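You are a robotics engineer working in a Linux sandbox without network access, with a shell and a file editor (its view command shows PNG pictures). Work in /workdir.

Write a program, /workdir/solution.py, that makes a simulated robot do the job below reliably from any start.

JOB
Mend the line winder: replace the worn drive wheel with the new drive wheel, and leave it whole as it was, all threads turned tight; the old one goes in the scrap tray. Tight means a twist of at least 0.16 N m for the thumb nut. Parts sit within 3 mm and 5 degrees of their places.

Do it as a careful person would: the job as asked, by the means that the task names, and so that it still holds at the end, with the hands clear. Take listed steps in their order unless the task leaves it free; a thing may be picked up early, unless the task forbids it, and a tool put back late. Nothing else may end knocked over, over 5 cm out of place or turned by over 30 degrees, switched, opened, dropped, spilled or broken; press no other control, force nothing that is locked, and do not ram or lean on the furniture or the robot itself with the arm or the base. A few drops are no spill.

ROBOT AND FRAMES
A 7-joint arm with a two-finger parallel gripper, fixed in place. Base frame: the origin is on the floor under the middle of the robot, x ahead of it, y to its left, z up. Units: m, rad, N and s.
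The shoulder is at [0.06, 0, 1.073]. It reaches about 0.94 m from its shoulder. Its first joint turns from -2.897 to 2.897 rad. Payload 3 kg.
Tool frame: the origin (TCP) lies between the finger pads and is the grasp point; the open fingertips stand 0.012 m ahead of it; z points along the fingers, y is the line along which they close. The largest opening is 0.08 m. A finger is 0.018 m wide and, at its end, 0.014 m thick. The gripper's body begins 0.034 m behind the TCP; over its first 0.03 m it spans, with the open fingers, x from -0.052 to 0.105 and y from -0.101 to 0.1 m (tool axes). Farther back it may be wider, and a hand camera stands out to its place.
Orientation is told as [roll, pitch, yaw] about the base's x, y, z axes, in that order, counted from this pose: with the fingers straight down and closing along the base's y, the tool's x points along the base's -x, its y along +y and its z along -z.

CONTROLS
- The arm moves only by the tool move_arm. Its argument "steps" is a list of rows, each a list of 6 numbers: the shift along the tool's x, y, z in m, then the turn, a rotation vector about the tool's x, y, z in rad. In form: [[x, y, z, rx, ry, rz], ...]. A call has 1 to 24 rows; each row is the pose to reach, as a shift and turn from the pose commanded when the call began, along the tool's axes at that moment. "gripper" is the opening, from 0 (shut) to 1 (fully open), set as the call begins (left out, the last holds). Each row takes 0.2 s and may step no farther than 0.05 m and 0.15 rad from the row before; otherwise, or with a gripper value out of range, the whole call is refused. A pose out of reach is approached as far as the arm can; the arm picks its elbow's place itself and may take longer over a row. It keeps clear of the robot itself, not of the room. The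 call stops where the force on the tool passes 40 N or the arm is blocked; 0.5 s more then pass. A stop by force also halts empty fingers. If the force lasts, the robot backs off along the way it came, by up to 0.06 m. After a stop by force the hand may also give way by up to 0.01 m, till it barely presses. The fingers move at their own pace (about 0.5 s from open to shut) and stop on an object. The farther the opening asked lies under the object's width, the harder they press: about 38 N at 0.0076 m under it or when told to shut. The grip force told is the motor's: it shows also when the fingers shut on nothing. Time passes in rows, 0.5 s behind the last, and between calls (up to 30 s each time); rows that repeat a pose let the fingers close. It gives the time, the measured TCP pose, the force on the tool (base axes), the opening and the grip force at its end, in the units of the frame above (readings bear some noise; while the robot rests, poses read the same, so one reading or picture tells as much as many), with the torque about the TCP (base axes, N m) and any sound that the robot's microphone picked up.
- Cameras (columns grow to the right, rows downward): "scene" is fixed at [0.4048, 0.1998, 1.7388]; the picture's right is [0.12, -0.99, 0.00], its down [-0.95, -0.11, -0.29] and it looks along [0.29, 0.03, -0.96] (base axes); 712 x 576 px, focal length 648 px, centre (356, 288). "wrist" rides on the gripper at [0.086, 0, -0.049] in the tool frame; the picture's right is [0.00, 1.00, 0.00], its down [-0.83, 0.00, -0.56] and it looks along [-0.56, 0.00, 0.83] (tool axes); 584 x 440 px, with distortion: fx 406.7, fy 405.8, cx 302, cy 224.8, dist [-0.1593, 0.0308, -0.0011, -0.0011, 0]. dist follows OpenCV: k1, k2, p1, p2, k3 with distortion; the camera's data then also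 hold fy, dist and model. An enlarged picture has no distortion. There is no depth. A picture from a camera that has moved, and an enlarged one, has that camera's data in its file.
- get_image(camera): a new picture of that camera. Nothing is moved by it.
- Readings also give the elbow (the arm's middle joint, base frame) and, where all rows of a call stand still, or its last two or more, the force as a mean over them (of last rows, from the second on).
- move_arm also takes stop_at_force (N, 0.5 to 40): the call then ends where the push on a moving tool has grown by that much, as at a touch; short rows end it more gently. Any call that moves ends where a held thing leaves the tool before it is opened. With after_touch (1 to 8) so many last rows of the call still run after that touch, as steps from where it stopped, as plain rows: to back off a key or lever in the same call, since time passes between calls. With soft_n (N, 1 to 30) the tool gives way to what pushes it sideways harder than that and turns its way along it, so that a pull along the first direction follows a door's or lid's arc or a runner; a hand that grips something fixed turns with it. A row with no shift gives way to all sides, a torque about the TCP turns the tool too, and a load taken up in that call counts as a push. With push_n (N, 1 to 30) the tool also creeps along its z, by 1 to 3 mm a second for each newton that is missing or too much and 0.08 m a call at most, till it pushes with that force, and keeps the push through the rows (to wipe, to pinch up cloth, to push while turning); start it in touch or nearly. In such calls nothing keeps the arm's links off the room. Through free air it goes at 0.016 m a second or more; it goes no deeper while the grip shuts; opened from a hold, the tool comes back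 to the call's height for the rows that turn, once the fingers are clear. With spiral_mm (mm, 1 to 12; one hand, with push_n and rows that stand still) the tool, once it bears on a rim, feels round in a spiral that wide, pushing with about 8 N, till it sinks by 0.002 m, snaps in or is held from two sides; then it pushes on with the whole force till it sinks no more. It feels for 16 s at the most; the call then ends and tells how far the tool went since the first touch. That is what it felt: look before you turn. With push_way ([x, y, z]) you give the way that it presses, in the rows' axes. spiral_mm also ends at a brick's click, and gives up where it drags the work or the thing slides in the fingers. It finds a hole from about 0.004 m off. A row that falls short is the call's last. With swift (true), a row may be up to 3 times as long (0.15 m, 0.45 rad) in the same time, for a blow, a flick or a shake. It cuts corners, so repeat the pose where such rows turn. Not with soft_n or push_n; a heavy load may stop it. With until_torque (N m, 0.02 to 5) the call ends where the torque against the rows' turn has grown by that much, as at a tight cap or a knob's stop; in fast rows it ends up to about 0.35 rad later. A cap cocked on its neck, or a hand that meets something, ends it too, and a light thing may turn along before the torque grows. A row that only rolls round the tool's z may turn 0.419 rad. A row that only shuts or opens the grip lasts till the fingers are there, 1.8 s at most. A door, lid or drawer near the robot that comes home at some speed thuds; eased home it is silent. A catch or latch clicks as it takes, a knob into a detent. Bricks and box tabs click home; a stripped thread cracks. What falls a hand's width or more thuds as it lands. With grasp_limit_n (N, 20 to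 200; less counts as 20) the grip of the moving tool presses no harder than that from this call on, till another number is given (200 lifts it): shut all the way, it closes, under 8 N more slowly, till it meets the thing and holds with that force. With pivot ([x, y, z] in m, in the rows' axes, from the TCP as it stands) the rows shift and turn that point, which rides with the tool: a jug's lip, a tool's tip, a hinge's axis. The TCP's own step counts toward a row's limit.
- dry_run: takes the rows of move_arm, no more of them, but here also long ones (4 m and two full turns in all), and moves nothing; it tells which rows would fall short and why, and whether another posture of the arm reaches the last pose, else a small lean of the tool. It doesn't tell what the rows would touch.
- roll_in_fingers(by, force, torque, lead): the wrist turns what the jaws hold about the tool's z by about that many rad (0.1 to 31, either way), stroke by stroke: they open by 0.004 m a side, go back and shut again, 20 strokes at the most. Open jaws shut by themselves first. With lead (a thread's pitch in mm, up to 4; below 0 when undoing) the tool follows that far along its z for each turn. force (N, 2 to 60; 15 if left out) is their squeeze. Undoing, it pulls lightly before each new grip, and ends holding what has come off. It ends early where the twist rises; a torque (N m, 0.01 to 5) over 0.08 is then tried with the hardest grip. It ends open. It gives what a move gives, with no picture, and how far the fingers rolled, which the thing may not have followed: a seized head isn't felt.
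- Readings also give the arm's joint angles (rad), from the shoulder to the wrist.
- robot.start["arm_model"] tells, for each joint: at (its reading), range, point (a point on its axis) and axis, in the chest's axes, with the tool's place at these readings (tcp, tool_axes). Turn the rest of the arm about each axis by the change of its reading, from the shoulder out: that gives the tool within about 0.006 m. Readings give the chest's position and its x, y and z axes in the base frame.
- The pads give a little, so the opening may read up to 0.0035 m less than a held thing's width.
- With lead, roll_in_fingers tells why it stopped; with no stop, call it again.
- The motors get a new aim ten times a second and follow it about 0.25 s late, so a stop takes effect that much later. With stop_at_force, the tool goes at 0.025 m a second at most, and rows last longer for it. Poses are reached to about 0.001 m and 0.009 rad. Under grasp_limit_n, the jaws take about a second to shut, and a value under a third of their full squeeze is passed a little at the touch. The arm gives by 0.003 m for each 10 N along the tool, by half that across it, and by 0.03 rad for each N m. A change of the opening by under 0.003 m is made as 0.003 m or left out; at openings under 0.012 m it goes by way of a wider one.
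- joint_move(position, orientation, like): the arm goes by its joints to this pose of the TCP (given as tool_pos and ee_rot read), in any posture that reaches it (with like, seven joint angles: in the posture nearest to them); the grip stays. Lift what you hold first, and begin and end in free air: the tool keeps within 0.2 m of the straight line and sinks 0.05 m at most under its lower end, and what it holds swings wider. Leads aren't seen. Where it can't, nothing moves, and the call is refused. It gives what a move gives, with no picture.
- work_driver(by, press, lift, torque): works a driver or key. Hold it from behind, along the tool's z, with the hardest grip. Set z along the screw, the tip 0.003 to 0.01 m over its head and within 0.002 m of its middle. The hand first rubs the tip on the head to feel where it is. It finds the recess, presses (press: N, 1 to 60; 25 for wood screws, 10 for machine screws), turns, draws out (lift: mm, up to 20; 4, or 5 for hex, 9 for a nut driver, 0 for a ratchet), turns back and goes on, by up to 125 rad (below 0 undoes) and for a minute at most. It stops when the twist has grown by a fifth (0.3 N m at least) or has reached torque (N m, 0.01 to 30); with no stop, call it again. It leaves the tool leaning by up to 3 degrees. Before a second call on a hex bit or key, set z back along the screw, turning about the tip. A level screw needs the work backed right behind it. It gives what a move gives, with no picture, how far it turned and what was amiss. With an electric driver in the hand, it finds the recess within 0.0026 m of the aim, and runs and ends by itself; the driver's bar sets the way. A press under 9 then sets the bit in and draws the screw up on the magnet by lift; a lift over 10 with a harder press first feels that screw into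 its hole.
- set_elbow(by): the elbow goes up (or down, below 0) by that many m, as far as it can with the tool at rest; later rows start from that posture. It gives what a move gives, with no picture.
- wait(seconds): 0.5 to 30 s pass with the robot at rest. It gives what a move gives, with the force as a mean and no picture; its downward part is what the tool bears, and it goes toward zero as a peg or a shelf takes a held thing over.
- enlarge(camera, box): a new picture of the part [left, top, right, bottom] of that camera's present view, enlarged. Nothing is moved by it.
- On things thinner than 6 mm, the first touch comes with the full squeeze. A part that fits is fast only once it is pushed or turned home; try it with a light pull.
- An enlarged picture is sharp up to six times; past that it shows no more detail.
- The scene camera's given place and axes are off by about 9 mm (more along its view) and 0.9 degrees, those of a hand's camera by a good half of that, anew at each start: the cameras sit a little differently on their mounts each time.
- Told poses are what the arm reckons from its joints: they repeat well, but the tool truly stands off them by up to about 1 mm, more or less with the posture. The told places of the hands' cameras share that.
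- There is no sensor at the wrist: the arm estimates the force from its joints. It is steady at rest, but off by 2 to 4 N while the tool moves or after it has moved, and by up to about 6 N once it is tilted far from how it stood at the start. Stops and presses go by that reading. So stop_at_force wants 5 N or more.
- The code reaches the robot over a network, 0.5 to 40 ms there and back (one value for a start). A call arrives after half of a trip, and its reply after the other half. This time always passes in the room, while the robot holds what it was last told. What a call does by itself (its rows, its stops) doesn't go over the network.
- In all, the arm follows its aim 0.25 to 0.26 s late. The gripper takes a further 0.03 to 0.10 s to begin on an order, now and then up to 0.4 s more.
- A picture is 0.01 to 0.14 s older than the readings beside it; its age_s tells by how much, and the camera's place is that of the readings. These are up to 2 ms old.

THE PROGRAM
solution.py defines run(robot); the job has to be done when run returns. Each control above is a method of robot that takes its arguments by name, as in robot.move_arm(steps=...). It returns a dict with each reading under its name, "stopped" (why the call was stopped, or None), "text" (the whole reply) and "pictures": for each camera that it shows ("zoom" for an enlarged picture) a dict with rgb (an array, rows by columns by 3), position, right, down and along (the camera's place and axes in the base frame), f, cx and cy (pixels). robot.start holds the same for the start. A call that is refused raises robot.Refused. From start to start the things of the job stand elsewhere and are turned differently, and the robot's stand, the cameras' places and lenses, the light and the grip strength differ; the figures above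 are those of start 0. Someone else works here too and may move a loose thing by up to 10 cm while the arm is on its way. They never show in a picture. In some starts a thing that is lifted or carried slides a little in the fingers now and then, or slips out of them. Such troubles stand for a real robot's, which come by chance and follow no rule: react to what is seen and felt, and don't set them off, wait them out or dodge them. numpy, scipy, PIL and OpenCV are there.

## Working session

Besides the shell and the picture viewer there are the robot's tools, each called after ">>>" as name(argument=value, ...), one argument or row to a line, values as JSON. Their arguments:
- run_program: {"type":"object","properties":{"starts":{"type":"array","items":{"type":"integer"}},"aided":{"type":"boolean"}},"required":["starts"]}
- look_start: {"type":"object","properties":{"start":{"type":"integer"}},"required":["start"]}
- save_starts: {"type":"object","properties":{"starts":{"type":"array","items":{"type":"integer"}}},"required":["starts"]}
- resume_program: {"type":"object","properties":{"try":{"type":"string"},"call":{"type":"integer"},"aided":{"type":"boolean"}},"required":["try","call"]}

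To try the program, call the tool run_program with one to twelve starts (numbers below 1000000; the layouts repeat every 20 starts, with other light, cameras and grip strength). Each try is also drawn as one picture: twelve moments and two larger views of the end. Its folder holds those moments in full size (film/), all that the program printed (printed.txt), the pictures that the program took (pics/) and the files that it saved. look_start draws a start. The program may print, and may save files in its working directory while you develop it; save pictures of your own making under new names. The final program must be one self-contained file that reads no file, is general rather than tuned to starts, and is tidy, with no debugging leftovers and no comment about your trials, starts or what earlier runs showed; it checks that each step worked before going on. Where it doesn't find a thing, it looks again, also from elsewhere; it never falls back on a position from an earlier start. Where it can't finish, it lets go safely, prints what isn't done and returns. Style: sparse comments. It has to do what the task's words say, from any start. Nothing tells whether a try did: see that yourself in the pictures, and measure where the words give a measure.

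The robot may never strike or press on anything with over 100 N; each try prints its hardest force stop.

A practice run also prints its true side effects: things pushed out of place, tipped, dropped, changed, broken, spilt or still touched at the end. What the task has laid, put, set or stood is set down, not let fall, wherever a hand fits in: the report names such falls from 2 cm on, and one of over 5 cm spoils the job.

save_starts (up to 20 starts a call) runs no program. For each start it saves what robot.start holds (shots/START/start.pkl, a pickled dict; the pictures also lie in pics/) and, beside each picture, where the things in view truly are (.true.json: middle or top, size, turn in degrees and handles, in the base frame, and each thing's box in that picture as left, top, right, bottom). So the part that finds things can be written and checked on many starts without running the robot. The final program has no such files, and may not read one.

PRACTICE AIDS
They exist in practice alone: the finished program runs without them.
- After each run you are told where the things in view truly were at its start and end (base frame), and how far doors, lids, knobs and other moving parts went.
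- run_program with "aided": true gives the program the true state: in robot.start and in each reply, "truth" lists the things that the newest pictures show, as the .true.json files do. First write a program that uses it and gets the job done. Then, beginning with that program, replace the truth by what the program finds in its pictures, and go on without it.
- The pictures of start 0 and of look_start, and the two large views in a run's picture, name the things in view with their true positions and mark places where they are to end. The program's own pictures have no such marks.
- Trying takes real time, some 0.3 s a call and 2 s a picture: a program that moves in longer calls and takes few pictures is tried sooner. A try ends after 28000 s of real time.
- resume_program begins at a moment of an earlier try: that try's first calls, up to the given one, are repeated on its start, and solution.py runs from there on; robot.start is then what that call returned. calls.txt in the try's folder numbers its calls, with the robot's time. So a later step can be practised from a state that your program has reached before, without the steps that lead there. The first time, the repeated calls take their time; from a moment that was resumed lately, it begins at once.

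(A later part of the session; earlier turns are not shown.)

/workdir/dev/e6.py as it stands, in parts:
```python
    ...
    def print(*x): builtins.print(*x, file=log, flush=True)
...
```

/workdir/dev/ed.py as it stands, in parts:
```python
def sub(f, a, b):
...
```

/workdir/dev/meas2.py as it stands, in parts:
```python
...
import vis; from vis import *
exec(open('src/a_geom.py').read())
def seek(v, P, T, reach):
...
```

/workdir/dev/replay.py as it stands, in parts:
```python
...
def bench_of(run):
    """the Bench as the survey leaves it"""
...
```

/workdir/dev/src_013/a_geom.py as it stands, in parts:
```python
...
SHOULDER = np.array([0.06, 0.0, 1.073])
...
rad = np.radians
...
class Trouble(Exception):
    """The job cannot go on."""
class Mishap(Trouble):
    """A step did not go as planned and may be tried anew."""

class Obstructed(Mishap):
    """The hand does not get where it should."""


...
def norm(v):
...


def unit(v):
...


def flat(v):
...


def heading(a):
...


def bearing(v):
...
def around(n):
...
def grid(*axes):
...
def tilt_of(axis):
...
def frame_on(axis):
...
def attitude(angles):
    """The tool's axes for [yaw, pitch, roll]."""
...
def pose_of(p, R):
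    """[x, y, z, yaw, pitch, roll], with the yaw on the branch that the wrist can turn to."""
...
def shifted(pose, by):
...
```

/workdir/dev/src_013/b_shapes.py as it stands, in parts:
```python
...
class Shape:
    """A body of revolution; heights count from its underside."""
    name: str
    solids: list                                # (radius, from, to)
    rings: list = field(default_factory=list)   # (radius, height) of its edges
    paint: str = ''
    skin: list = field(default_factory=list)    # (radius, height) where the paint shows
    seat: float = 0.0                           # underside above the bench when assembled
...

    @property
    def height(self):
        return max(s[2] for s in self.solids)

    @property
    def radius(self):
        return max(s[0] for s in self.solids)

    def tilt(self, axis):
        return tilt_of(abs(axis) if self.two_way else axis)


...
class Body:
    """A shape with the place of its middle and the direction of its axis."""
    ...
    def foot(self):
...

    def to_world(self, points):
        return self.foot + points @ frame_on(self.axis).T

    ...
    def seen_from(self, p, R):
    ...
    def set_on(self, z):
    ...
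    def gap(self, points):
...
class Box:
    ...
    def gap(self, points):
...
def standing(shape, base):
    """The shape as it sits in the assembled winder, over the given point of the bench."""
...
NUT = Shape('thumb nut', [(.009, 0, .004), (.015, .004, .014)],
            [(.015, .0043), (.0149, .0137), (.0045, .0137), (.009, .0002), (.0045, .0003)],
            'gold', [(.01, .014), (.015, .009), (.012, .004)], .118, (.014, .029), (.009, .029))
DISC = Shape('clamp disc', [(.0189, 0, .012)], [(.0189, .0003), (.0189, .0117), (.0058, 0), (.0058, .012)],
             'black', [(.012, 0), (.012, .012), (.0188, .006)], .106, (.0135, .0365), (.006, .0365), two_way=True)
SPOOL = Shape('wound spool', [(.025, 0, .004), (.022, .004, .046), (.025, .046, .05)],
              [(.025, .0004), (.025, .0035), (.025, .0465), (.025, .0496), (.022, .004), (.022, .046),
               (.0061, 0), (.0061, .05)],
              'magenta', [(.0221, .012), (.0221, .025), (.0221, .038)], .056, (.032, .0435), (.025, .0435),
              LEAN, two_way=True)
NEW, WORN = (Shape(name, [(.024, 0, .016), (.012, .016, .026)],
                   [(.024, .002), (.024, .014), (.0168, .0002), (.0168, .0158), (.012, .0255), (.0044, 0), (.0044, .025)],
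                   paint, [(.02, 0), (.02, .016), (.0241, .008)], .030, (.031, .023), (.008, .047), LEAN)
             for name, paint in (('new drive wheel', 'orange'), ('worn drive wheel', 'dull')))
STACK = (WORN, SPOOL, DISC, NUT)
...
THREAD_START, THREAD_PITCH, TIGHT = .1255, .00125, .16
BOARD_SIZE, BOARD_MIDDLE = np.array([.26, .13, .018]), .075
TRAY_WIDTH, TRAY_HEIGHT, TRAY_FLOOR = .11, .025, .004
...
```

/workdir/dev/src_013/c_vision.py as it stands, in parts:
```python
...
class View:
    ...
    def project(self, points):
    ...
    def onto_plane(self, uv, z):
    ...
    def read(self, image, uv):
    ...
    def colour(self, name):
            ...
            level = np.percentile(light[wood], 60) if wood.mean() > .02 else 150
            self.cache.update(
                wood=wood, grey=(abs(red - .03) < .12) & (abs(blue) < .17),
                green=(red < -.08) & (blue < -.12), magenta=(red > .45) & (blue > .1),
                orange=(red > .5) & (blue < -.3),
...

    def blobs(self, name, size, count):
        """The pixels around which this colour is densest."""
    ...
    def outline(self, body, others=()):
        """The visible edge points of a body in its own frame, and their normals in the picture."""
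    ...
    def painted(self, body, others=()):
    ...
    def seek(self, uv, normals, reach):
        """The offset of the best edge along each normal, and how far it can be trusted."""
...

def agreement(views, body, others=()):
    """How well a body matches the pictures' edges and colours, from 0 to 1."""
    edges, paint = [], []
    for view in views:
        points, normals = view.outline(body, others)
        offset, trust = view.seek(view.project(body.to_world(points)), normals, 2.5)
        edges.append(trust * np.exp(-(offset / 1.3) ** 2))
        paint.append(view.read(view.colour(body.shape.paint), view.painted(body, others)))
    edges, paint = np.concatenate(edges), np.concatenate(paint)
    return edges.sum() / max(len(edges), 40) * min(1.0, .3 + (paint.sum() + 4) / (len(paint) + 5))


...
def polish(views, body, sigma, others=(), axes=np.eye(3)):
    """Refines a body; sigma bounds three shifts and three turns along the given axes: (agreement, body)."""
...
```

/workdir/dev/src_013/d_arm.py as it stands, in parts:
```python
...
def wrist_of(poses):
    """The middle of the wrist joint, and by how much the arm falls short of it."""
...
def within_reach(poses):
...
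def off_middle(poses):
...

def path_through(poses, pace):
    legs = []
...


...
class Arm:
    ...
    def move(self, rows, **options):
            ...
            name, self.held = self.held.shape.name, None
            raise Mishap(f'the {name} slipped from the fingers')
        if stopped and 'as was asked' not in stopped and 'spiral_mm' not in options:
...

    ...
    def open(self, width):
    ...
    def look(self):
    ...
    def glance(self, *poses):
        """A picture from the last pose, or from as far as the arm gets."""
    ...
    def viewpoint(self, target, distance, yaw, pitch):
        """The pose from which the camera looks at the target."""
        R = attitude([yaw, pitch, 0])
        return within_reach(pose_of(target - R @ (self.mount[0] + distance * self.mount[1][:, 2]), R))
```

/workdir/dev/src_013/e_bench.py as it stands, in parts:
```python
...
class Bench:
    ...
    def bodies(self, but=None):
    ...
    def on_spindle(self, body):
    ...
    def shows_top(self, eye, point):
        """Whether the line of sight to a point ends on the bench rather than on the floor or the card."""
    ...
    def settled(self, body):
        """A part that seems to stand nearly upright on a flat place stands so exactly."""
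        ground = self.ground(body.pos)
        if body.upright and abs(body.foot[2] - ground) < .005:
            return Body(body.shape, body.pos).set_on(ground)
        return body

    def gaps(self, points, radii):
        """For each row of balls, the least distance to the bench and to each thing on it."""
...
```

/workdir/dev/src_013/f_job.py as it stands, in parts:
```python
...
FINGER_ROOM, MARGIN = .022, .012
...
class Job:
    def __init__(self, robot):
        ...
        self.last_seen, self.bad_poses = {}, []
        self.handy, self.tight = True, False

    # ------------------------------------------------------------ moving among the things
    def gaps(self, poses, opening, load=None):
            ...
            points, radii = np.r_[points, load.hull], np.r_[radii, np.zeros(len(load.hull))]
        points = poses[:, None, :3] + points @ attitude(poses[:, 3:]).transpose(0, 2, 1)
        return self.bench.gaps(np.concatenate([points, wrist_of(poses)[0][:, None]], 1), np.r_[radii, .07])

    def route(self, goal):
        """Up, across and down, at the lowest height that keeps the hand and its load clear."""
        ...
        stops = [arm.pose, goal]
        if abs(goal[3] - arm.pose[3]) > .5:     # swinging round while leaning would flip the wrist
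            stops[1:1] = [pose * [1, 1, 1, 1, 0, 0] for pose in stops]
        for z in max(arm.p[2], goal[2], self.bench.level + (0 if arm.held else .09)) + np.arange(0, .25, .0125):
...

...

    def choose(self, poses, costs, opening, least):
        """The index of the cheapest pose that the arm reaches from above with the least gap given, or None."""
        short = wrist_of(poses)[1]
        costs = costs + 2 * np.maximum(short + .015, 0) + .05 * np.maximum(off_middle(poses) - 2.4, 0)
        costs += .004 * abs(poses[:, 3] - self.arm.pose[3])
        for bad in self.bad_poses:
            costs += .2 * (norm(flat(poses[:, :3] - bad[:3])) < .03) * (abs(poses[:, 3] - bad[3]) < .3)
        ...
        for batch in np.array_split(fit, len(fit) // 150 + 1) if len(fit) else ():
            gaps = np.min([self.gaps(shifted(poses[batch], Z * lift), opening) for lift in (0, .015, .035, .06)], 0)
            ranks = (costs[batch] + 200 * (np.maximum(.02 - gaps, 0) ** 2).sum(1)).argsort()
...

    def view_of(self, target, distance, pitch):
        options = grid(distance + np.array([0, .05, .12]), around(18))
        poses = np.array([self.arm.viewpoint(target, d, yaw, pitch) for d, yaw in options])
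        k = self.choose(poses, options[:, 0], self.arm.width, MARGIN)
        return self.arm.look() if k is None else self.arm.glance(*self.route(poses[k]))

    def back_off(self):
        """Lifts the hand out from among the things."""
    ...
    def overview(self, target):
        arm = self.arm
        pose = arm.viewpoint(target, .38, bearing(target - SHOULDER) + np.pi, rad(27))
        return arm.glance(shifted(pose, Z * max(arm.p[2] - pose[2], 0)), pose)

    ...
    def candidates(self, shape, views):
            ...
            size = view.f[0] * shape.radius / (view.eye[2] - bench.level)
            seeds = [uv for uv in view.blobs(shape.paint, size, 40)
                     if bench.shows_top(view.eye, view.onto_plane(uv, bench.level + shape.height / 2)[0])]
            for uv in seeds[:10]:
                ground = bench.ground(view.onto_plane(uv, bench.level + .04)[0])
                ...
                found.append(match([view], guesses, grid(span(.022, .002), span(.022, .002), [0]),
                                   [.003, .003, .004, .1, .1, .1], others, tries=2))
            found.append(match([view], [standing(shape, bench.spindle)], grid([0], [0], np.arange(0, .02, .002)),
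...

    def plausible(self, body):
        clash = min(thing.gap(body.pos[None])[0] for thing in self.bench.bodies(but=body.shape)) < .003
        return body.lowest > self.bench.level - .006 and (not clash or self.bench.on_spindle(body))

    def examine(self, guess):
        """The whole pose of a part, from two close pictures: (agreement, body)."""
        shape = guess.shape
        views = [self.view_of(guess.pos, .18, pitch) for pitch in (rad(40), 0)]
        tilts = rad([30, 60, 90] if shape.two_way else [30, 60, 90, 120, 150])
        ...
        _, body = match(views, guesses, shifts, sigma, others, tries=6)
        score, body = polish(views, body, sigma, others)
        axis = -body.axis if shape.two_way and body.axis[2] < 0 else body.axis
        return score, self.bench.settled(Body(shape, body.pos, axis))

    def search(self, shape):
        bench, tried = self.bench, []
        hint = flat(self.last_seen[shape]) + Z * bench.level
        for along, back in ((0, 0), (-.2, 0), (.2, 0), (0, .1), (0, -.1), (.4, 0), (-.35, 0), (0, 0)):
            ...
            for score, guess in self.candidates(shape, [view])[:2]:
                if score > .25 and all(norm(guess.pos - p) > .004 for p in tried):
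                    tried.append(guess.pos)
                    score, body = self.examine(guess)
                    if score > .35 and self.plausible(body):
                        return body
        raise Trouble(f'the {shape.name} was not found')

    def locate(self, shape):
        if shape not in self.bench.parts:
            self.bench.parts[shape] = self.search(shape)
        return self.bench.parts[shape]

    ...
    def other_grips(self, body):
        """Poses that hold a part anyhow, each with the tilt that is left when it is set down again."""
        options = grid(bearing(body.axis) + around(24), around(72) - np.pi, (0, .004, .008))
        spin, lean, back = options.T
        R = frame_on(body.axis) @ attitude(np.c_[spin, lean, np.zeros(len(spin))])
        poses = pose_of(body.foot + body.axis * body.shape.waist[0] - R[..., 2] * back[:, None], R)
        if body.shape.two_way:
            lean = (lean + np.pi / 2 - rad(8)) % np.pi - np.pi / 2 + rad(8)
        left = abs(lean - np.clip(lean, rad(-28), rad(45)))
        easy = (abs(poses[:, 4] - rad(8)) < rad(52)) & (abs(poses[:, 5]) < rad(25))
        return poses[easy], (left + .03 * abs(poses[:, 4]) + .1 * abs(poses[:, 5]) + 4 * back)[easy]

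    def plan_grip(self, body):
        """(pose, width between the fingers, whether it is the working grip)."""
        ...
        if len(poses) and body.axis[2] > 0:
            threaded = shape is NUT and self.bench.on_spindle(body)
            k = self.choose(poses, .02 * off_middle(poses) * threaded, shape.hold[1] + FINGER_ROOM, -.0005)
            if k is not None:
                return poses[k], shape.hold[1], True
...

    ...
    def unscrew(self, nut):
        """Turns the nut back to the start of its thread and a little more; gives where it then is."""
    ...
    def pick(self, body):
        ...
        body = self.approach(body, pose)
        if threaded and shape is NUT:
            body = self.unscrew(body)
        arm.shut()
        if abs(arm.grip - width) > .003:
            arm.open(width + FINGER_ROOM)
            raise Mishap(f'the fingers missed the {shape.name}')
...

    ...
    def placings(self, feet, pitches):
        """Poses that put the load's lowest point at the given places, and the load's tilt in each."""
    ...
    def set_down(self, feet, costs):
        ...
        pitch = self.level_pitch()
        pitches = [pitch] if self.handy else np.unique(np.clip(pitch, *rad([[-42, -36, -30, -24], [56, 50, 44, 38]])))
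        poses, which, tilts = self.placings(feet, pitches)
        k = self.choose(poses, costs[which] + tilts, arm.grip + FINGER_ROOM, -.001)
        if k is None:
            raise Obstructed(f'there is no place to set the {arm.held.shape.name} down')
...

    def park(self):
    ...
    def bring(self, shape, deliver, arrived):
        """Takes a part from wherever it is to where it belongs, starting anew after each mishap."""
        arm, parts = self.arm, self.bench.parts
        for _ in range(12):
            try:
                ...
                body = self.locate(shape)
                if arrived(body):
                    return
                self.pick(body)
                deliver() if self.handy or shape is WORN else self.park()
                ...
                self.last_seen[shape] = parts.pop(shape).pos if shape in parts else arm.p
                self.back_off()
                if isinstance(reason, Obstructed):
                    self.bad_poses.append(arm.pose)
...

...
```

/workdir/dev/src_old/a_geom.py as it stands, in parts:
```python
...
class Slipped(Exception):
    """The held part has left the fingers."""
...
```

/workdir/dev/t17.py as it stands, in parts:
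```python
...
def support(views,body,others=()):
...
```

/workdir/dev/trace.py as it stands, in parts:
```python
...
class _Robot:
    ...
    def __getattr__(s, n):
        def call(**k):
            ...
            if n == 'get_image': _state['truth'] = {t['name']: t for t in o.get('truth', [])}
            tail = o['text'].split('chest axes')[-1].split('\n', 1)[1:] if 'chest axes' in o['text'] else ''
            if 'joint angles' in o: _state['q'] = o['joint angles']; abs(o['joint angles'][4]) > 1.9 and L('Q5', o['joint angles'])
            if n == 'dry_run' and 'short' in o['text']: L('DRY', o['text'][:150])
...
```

```bash
cd /workdir; cat > /tmp/e.py <<'E'
exec(open('/workdir/dev/ed.py').read())
sub('a_geom.py','''class Obstructed(Mishap):''','''class Slipped(Mishap):
    """The load has left the fingers."""


class Obstructed(Mishap):''')
sub('b_shapes.py','np.array([.26, .13, .018])','np.array([.26, .13, .02])')
sub('b_shapes.py','''    def to_world(self, points):''','''    @property
    def waist(self):
        return self.foot + self.axis * self.shape.waist[0]

    @property
    def reversed(self):
        return Body(self.shape, 2 * self.waist - self.pos, -self.axis)

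    def to_world(self, points):''')
sub('c_vision.py','''            self.cache.update(
                wood=wood, grey=(abs(red - .03) < .12) & (abs(blue) < .17),
''','''            grey = (abs(red - .03) < .12) & (abs(blue) < .17)
            self.cache.update(
                wood=wood, grey=grey, white=grey & (light > 1.05 * level),
''')
sub('c_vision.py','''def agreement(views, body, others=()):
    """How well a body matches the pictures' edges and colours, from 0 to 1."""
    edges, paint = [], []
    for view in views:
        points, normals = view.outline(body, others)
        offset, trust = view.seek(view.project(body.to_world(points)), normals, 2.5)
        edges.append(trust * np.exp(-(offset / 1.3) ** 2))
        paint.append(view.read(view.colour(body.shape.paint), view.painted(body, others)))
    edges, paint = np.concatenate(edges), np.concatenate(paint)
''','''def support(views, body, others):
    """For each visible edge point of a body, how well the pictures bear it out."""
    edges = []
    for view in views:
        points, normals = view.outline(body, others)
        offset, trust = view.seek(view.project(body.to_world(points)), normals, 2.5)
        edges.append(trust * np.exp(-(offset / 1.3) ** 2))
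    return np.concatenate(edges)


def agreement(views, body, others=()):
    """How well a body matches the pictures' edges and colours, from 0 to 1."""
    edges = support(views, body, others)
    paint = np.concatenate([view.read(view.colour(body.shape.paint), view.painted(body, others)) for view in views])
''')
sub('d_arm.py',"raise Mishap(f'the {name} slipped from the fingers')","raise Slipped(f'the {name} slipped from the fingers')")
sub('d_arm.py','''        return within_reach(pose_of(target - R @ (self.mount[0] + distance * self.mount[1][:, 2]), R))''',
'''        return pose_of(target - R @ (self.mount[0] + distance * self.mount[1][:, 2]), R)''')
sub('e_bench.py','''        """A part that seems to stand nearly upright on a flat place stands so exactly."""
        ground = self.ground(body.pos)
        if body.upright and abs(body.foot[2] - ground) < .005:
            return Body(body.shape, body.pos).set_on(ground)
        return body
''','''        """A part that seems to rest nearly square on a flat place rests so exactly."""
        axis = max((Z, -Z, unit(flat(body.axis))), key=lambda axis: axis @ body.axis)
        square, ground = Body(body.shape, body.pos, axis), self.ground(body.pos)
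        return square.set_on(ground) if axis @ body.axis > .985 and abs(square.lowest - ground) < .006 else body
''')
sub('f_job.py','''        points = poses[:, None, :3] + points @ attitude(poses[:, 3:]).transpose(0, 2, 1)
        return self.bench.gaps(np.concatenate([points, wrist_of(poses)[0][:, None]], 1), np.r_[radii, .07])
''','''        R, wrist = attitude(poses[:, 3:]), wrist_of(poses)[0]
        across = unit(np.cross(R[..., 2], wrist - poses[:, :3]))
        joint = wrist[:, None] + np.array([[-.07], [0], [.07]]) * across[:, None]
        points = np.concatenate([poses[:, None, :3] + points @ R.transpose(0, 2, 1), joint], 1)
        return self.bench.gaps(points, np.r_[radii, .06, .07, .06])
''')
sub('f_job.py','''        if abs(goal[3] - arm.pose[3]) > .5:     # swinging round while leaning would flip the wrist
''','''        keep_level = arm.held and self.handy and not leans_out(np.array(stops)).any()
        if abs(goal[3] - arm.pose[3]) > .5 and not keep_level:
''')
sub('d_arm.py','''def path_through(''','''def leans_out(poses):
    """Whether the hand leans about in line with the forearm, from where a swing would flip the wrist."""
    return (poses[..., 4] > .3) & (poses[..., 3] - bearing(poses[..., :3] - SHOULDER) > 2.9)


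def path_through(''')
sub('f_job.py','''    def choose(self, poses, costs, opening, least):
        """The index of the cheapest pose that the arm reaches from above with the least gap given, or None."""
        short = wrist_of(poses)[1]
        costs = costs + 2 * np.maximum(short + .015, 0) + .05 * np.maximum(off_middle(poses) - 2.4, 0)
        costs += .004 * abs(poses[:, 3] - self.arm.pose[3])
''','''    def choose(self, poses, costs, opening, least, then=None):
        """The index of the cheapest pose that the arm reaches from above with the least gap given, or None.

        With then, a second pose for each must be as feasible."""
        stages = np.stack([shifted(poses, Z * lift) for lift in (0, .015, .035, .06)] + [then] * (then is not None))
        short = np.maximum(*wrist_of(stages[[0, -1]].reshape(-1, 6))[1].reshape(2, -1))
        costs = costs + 2 * np.maximum(short + .015, 0) + .05 * np.maximum(off_middle(poses) - 2.4, 0)
        costs += .004 * abs(poses[:, 3] - self.arm.pose[3]) + .03 * leans_out(poses)
''')
sub('f_job.py','''np.min([self.gaps(shifted(poses[batch], Z * lift), opening) for lift in (0, .015, .035, .06)], 0)''','''np.min([self.gaps(stage[batch], opening) for stage in stages], 0)''')
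sub('f_job.py','''        options = grid(distance + np.array([0, .05, .12]), around(18))
        poses = np.array([self.arm.viewpoint(target, d, yaw, pitch) for d, yaw in options])
        k = self.choose(poses, options[:, 0], self.arm.width, MARGIN)
        return self.arm.look() if k is None else self.arm.glance(*self.route(poses[k]))
''','''        """A picture of the target, taken with a clear line of sight."""
        arm = self.arm
        options = grid(distance + np.array([0, .05, .12]), around(18), (pitch, pitch - .3))
        aimed = np.array([arm.viewpoint(target, *option) for option in options])
        poses = within_reach(aimed)
        rays = poses[:, :3] + attitude(poses[:, 3:]) @ arm.mount[0] - target
        sight = self.bench.gaps(target + np.linspace(.2, 1, 12)[:, None] * rays[:, None], 0).min(1)
        costs = options[:, 0] + .2 * (pitch - options[:, 2]) + 2 * norm(poses - aimed) + 8 * np.maximum(.015 - sight, 0)
        k = self.choose(poses, costs, arm.width, MARGIN)
        return arm.look() if k is None else arm.glance(*self.route(poses[k]))
''')
sub('f_job.py','''        pose = arm.viewpoint(target, .38, bearing(target - SHOULDER) + np.pi, rad(27))
''','''        pose = within_reach(arm.viewpoint(target, .38, bearing(target - SHOULDER) + np.pi, rad(27)))
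''')
sub('f_job.py','''            seeds = [uv for uv in view.blobs(shape.paint, size, 40)
                     if bench.shows_top(view.eye, view.onto_plane(uv, bench.level + shape.height / 2)[0])]
''','''            seeds = [uv for paint in (shape.paint, 'white')[:1 + (shape is SPOOL)] for uv in view.blobs(paint, size, 40)
                     if bench.shows_top(view.eye, view.onto_plane(uv, bench.level + shape.height / 2)[0])]
''')
sub('f_job.py','[.003, .003, .004, .1, .1, .1], others, tries=2))','[.003, .003, .001, .1, .1, .1], others, tries=2))')
sub('f_job.py','body.lowest > self.bench.level - .006 and','body.lowest > self.bench.level - .008 and')
sub('f_job.py','''        score, body = polish(views, body, sigma, others)
        axis = -body.axis if shape.two_way and body.axis[2] < 0 else body.axis
        return score, self.bench.settled(Body(shape, body.pos, axis))
''','''        _, body = polish(views, body, sigma, others)
        ends = [polish(views, settled(end), [.002, .002, .0007, .02, .02, .05], others) for end in (body, body.reversed)]
        score, body = max(ends, key=lambda end: (support(views, end[1], others) - .22).sum())
        return score, settled(body.reversed if shape.two_way and body.axis[2] < 0 else body)
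''')
sub('f_job.py','''        shape = guess.shape
        views''','''        shape, settled = guess.shape, self.bench.settled
        views''')
sub('f_job.py','''        bench, tried = self.bench, []
''','''        """Looks around till a part is seen beyond doubt; failing that, takes the best likeness."""
        bench, tried, least, best = self.bench, [], .4, None
''')
sub('f_job.py','''                if score > .25 and all(norm(guess.pos - p) > .004 for p in tried):
                    tried.append(guess.pos)
                    score, body = self.examine(guess)
                    if score > .35 and self.plausible(body):
                        return body
        raise Trouble(f'the {shape.name} was not found')
''','''                if score > .25 and all(norm(guess.pos - p) > .004 for p in tried):
                    tried.append(guess.pos)
                    score, body = self.examine(guess)
                    if score > least and self.plausible(body):
                        least, best = score, body
                    if least > .55:
                        return best
        if best is None:
            raise Trouble(f'the {shape.name} was not found')
        return best
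''')
sub('f_job.py','''        options = grid(bearing(body.axis) + around(24), around(72) - np.pi, (0, .004, .008))
        spin, lean, back = options.T
        R = frame_on(body.axis) @ attitude(np.c_[spin, lean, np.zeros(len(spin))])
        poses = pose_of(body.foot + body.axis * body.shape.waist[0] - R[..., 2] * back[:, None], R)
        if body.shape.two_way:
            lean = (lean + np.pi / 2 - rad(8)) % np.pi - np.pi / 2 + rad(8)
        left = abs(lean - np.clip(lean, rad(-28), rad(45)))
        easy = (abs(poses[:, 4] - rad(8)) < rad(52)) & (abs(poses[:, 5]) < rad(25))
        return poses[easy], (left + .03 * abs(poses[:, 4]) + .1 * abs(poses[:, 5]) + 4 * back)[easy]
''','''        spin, lean = grid(bearing(body.axis) + around(24), around(120) - np.pi).T
        R = frame_on(body.axis) @ attitude(np.c_[spin, lean, np.zeros(len(spin))])
        # The grip lies toward the near end, so that the fingertips stay off the bench when the part stands.
        aside = np.clip(np.cos(lean) / .7, -1, 1) * max(.013 - body.shape.waist[0], 0)
        points = body.waist + aside[:, None] * body.axis - .004 * R[..., 2]
        corners = grid((-.009, .009), np.array([-1, 1]) * (body.radius + FINGER_ROOM), [.012])
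        lift = np.maximum(body.lowest + .0015 - points[:, 2] - (R[:, 2] @ corners.T).min(1), 0)
        poses = pose_of(points + lift[:, None] * Z, R)
        if body.shape.two_way:
            lean = (lean + np.pi / 2 - rad(8)) % np.pi - np.pi / 2 + rad(8)
        left = abs(lean - np.clip(lean, rad(-25), rad(45)))
        easy = (abs(poses[:, 4] - rad(8)) < rad(52)) & (abs(poses[:, 5]) < rad(25)) & (lift < .006)
        return poses[easy], (left + .03 * abs(poses[:, 4]) + .1 * abs(poses[:, 5]))[easy]
'''.replace('body.radius','body.shape.radius'))
sub('f_job.py','''            threaded = shape is NUT and self.bench.on_spindle(body)
            k = self.choose(poses, .02 * off_middle(poses) * threaded, shape.hold[1] + FINGER_ROOM, -.0005)
''','''            costs = .02 * off_middle(poses) * (shape is NUT and self.bench.on_spindle(body))
            costs += .01 * abs(poses[:, 3] - self.spindle_yaw) * (shape in (NEW, SPOOL) and self.spindle_yaw is not None)
            k = self.choose(poses, costs, shape.hold[1] + FINGER_ROOM, -.0005)
'''.replace('''            costs += .01 * abs(poses[:, 3] - self.spindle_yaw) * (shape in (NEW, SPOOL) and self.spindle_yaw is not None)
''','''            if shape.lean and self.access is not None:
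                costs += .01 * abs(poses[:, 3] - self.access)
'''))
sub('f_job.py','''        self.handy, self.tight = True, False
''','''        self.access = None      # the yaw at which the leaning hand got at the spindle
        self.handy, self.tight = True, False
''')
sub('f_job.py','''        if threaded and shape is NUT:
            body = self.unscrew(body)
''','''        if threaded and shape is NUT:
            body = self.unscrew(body)
        if threaded and shape.lean:
            self.access = pose[3]
''')
sub('f_job.py','''        pitches = [pitch] if self.handy else np.unique(np.clip(pitch, *rad([[-42, -36, -30, -24], [56, 50, 44, 38]])))
        poses, which, tilts = self.placings(feet, pitches)
        k = self.choose(poses, costs[which] + tilts, arm.grip + FINGER_ROOM, -.001)
''','''        limits = rad(np.arange(0, 22, 3))
        pitches = [pitch] if self.handy else np.unique(np.clip(pitch, limits - rad(42), rad(58) - limits))
        poses, which, tilts = self.placings(feet, pitches)
        # A part left on its side is taken next with the opposite lean.
        then = poses + np.outer(tilts > 1, [0, 0, .003, np.pi, 0, 0])
        k = self.choose(poses, costs[which] + tilts, arm.grip + FINGER_ROOM, -.001, then)
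''')
sub('f_job.py','''        arm, parts = self.arm, self.bench.parts
        for _ in range(12):''','''        arm, parts, fallen = self.arm, self.bench.parts, False
        for _ in range(12):''')
sub('f_job.py','''                if arrived(body):
                    return
                self.pick(body)''','''                if arrived(body) and not fallen:
                    return
                fallen = False
                self.pick(body)''')
sub('f_job.py','''                self.back_off()
                if isinstance''','''                fallen = isinstance(reason, Slipped)
                self.back_off()
                if isinstance''')
E
python /tmp/e.py; cat src/*.py > /tmp/s.py; python -m pyflakes /tmp/s.py 2>/dev/null || python -c "import ast;ast.parse(open('/tmp/s.py').read())"
```

```text
(no output)
```

```bash
cd /workdir; cat > dev/t19.py <<'E'
exec(open('dev/replay.py').read())
import sys
rng=np.random.default_rng(int(sys.argv[1]))
class Done(Exception): pass
def place(arm,pose): arm.pose=np.array(pose); arm.p=arm.pose[:3]; arm.R=attitude(arm.pose[3:])
for run in sorted(glob.glob('runs/013_*'))[int(sys.argv[1])::2]:
    job=bench_of(run); B=job.bench; arm=job.arm=Arm.__new__(Arm); arm.mount=job.mount; arm.can_reach=lambda *a:True
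    job.bad_poses=[]; job.access=None; job.handy=True
    job.route=lambda g:[g]
    for shape,gone in ((NUT,[NUT]),(DISC,[NUT,DISC]),(NEW,STACK),(SPOOL,[NUT,DISC,SPOOL])):
      for n in range(3):
        B.parts={s:standing(s,B.spindle) for s in STACK if s not in gone}
        while True:
            p=B.spindle+rng.uniform(-.2,.12)*B.along+rng.uniform(-.13,.12)*B.back
            axis=[-Z,heading(rng.uniform(0,6.3)),Z][n]
            if shape.two_way and n==0: axis=Z
            if n==2: p=B.spindle+heading(rng.uniform(0,6.3))*rng.uniform(.035,.06)
            b=Body(shape,p,axis).set_on(B.ground(p))
            if min(t.gap(b.hull+Z*.001).min() for t in B.bodies()+B.obstacles)>0: break
        out='%s %s u%.2f v%.2f r%.2f: %3.0f'%(run[-3:],shape.name[:4],(p-B.spindle)@B.along,(p-B.spindle)@B.back,norm(flat(p-SHOULDER)),np.degrees(tilt_of(b.axis))); t0=time.time()
        place(arm,pose_of(B.spindle+Z*.3,attitude([1,0,0]))); arm.held=None; arm.width=.06
        for step in range(5):
            B.parts[shape]=b
            try:
                pose,w,job.handy=job.plan_grip(b)
                if job.handy: out+=' ok'; break
                del B.parts[shape]; place(arm,pose); arm.held=b.seen_from(arm.p,arm.R); arm.grip=arm.width=w
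                def travel(g): place(arm,shifted(g,-Z*.03)); raise Done
                job.travel=travel
                try: job.park()
                except Done: pass
                b=arm.load; t=np.degrees(shape.tilt(b.axis)); out+=' (%.0f>%.0f) %.0f'%(np.degrees(pose[4]),np.degrees(arm.pose[4]),t); arm.held=None
                ax=Z if t<65 else unit(flat(b.axis)) if t<110 else -Z
                b=Body(shape,b.pos,ax).set_on(B.ground(b.pos))
            except Obstructed as e: out+=' FAIL '+str(e)[-25:]; break
        print(out,'%.0fs'%(time.time()-t0),flush=True)
E
ulimit -v 3500000; export OMP_NUM_THREADS=1; (python dev/t19.py 0 > /tmp/o0 2>&1 & python dev/t19.py 1 > /tmp/o1 2>&1; wait); cat /tmp/o0 /tmp/o1 | sort -k2,2 -k6,6n
```

```text
107 clam u-0.02 v-0.04 r0.71:   0 (15>15) 0 ok 1s
107 clam u-0.20 v0.08 r0.92:   0 FAIL e the hand cannot take it 0s
108 clam u-0.04 v0.12 r0.77:   0 ok 0s
108 clam u0.00 v-0.06 r0.60:   0 (-15>-15) 0 ok 1s
109 clam u-0.13 v0.07 r0.80:   0 (-6>-6) 0 ok 1s
109 clam u0.04 v0.04 r0.69:   0 FAIL e the hand cannot take it 1s
110 clam u-0.00 v-0.04 r0.57:   0 (-39>-30) 9 ok 13s
110 clam u-0.13 v0.08 r0.74:   0 ok 0s
111 clam u-0.03 v-0.11 r0.64:   0 ok 0s
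111 clam u-0.05 v0.00 r0.74:   0 (39>39) 0 ok 1s
112 clam u-0.03 v-0.05 r0.69:   0 (-12>-12) 0 ok 1s
112 clam u-0.05 v-0.01 r0.73:   0 (45>45) 0 ok 1s
114 clam u-0.00 v0.06 r0.72:   0 (12>12) 0 ok 1s
114 clam u0.04 v0.10 r0.74:   0 FAIL e the hand cannot take it 1s
115 clam u-0.01 v0.05 r0.80:   0 FAIL e the hand cannot take it 0s
115 clam u0.10 v-0.12 r0.59:   0 ok 0s
107 clam u0.03 v-0.09 r0.65:  90 FAIL e the hand cannot take it 0s
108 clam u-0.15 v0.11 r0.82:  90 (-15>52) 23 ok 3s
109 clam u-0.11 v0.00 r0.74:  90 (-15>52) 23 ok 4s
110 clam u0.06 v-0.09 r0.50:  90 FAIL e the hand cannot take it 0s
111 clam u-0.02 v-0.13 r0.61:  90 (-33>49) 8 ok 4s
112 clam u0.10 v-0.08 r0.60:  90 (-43>45) 0 ok 1s
114 clam u-0.07 v-0.11 r0.62:  90 (-33>49) 8 ok 5s
115 clam u-0.08 v-0.11 r0.74:  90 (-33>49) 8 ok 3s
107 new  u-0.04 v0.02 r0.78:   0 ok 0s
108 new  u-0.02 v-0.05 r0.61:   0 ok 0s
109 new  u-0.02 v0.04 r0.72:   0 ok 0s
110 new  u-0.03 v-0.04 r0.59:   0 ok 0s
111 new  u-0.03 v-0.02 r0.72:   0 ok 0s
112 new  u-0.04 v-0.02 r0.72:   0 ok 0s
114 new  u-0.03 v-0.03 r0.66:   0 ok 0s
115 new  u-0.03 v-0.01 r0.77:   0 ok 0s
107 new  u-0.10 v-0.01 r0.79:  90 (-14>52) 23 ok 3s
108 new  u-0.18 v0.03 r0.77:  90 (-20>52) 17 ok 3s
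109 new  u-0.02 v-0.06 r0.63:  90 (40>-33) 15 ok 6s
110 new  u-0.18 v-0.07 r0.65:  90 (57>-30) 3 ok 3s
111 new  u-0.15 v0.04 r0.82:  90 (-12>55) 23 ok 1s
112 new  u-0.08 v-0.01 r0.75:  90 (-3>-36) 57 ok 3s
114 new  u-0.15 v-0.03 r0.73:  90 (57>-30) 3 ok 2s
115 new  u-0.13 v-0.03 r0.82:  90 (-24>52) 14 ok 1s
107 new  u-0.16 v0.05 r0.87: 180 (-33>58) 89 (51>-30) 9 ok 8s
108 new  u-0.19 v0.00 r0.75: 180 (-33>58) 89 (-36>49) 5 ok 3s
109 new  u-0.13 v-0.10 r0.67: 180 (-33>58) 89 (-36>49) 5 ok 3s
110 new  u-0.09 v0.01 r0.66: 180 (-33>58) 89 (57>-30) 3 ok 4s
111 new  u-0.16 v-0.11 r0.71: 180 (-33>58) 89 (-36>49) 5 ok 3s
112 new  u0.04 v-0.12 r0.59: 180 (-33>58) 89 (-36>49) 5 ok 4s
114 new  u-0.01 v-0.12 r0.58: 180 (-33>58) 89 (-36>49) 5 ok 3s
115 new  u-0.08 v-0.13 r0.72: 180 (-33>55) 92 (42>-33) 15 (15>15) 0 ok 4s
107 thum u-0.05 v0.02 r0.78:   0 FAIL e the hand cannot take it 1s
108 thum u-0.03 v-0.03 r0.64:   0 (45>45) 0 ok 2s
109 thum u0.01 v0.06 r0.72:   0 (-18>-18) 0 ok 1s
110 thum u-0.03 v0.04 r0.66:   0 (39>39) 0 ok 1s
111 thum u0.02 v0.04 r0.75:   0 FAIL e the hand cannot take it 1s
112 thum u-0.00 v-0.05 r0.67:   0 (45>45) 0 ok 1s
114 thum u-0.03 v-0.05 r0.64:   0 (-24>-24) 0 ok 1s
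115 thum u0.02 v0.04 r0.78:   0 FAIL e the hand cannot take it 1s
107 thum u-0.19 v0.07 r0.91:  90 FAIL e the hand cannot take it 0s
108 thum u-0.19 v0.06 r0.80:  90 (-24>49) 17 ok 7s
109 thum u0.10 v0.11 r0.74:  90 (-12>49) 29 ok 8s
110 thum u0.11 v-0.09 r0.48:  90 FAIL e the hand cannot take it 0s
111 thum u0.03 v-0.09 r0.63:  90 FAIL e the hand cannot take it 0s
112 thum u-0.14 v-0.03 r0.76:  90 (-18>49) 23 ok 5s
114 thum u-0.16 v-0.03 r0.74:  90 (-12>49) 29 ok 6s
115 thum u-0.15 v0.05 r0.89:  90 FAIL e the hand cannot take it 0s
107 thum u0.00 v-0.06 r0.68: 180 (-39>52) 89 (-30>49) 11 ok 12s
108 thum u-0.04 v0.11 r0.76: 180 (-12>55) 113 (-30>52) 98 (-30>49) 11 ok 18s
109 thum u0.10 v-0.10 r0.54: 180 (-30>52) 98 (-30>49) 11 ok 14s
110 thum u-0.13 v0.03 r0.70: 180 (-30>52) 98 (-30>49) 11 ok 16s
111 thum u-0.12 v-0.09 r0.70: 180 (-30>52) 98 (-30>49) 11 ok 9s
112 thum u0.07 v-0.10 r0.60: 180 (-30>52) 98 (-18>49) 23 ok 11s
114 thum u-0.08 v-0.03 r0.70: 180 (-30>52) 98 (-30>49) 11 ok 11s
115 thum u0.10 v-0.09 r0.62: 180 (-30>52) 98 (-12>49) 29 ok 9s
107 woun u-0.00 v0.12 r0.85:   0 (24>24) 0 ok 1s
107 woun u-0.03 v-0.04 r0.72:   0 ok 0s
108 woun u-0.03 v0.04 r0.70:   0 ok 0s
108 woun u-0.14 v0.07 r0.78:   0 ok 0s
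109 woun u-0.02 v-0.06 r0.63:   0 ok 0s
109 woun u0.08 v0.09 r0.72:   0 (3>3) 0 ok 1s
110 woun u-0.13 v-0.06 r0.63:   0 ok 0s
110 woun u0.01 v-0.06 r0.55:   0 ok 0s
111 woun u-0.04 v-0.02 r0.72:   0 ok 0s
111 woun u0.09 v-0.11 r0.58:   0 ok 0s
112 woun u-0.02 v0.03 r0.76:   0 (6>6) 0 ok 1s
112 woun u-0.11 v0.07 r0.83:   0 (-15>-15) 0 ok 0s
114 woun u-0.01 v-0.04 r0.64:   0 ok 0s
114 woun u-0.14 v0.09 r0.82:   0 (-15>-15) 0 ok 0s
115 woun u-0.02 v0.06 r0.81:   0 (-6>-6) 0 ok 0s
115 woun u-0.17 v0.11 r0.95:   0 FAIL e the hand cannot take it 0s
107 woun u-0.05 v0.06 r0.82:  90 (-12>58) 20 ok 1s
108 woun u-0.17 v0.08 r0.81:  90 (-21>58) 11 ok 1s
109 woun u-0.09 v0.12 r0.82:  90 (-20>58) 11 ok 1s
110 woun u-0.10 v0.01 r0.67:  90 (-33>57) 0 ok 1s
111 woun u0.08 v-0.11 r0.59:  90 (-36>54) 0 ok 1s
112 woun u-0.18 v0.11 r0.90:  90 FAIL e the hand cannot take it 0s
114 woun u-0.04 v0.09 r0.78:  90 (-3>58) 29 ok 1s
115 woun u-0.09 v-0.10 r0.75:  90 (-32>57) 0 ok 1s
```

```bash
cd /workdir; python - <<'E'
s=open('dev/trace.py').read()
s=s.replace("tail = o['text'].split('chest axes')[-1].split('\\n', 1)[1:] if 'chest axes' in o['text'] else ''","tail = [l for l in o['text'].split('chest axes')[-1].split('\\n')[1:] if not l.startswith(('hardest', 'stops so'))] if 'chest axes' in o['text'] else ''")
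open('dev/trace.py','w').write(s)
E
grep -n "tail =" dev/trace.py | cut -c1-200; cat src/*.py dev/trace.py > solution.py
```

```text
25:            tail = [l for l in o['text'].split('chest axes')[-1].split('\n')[1:] if not l.startswith(('hardest', 'stops so'))] if 'chest axes' in o['text'] else ''
```

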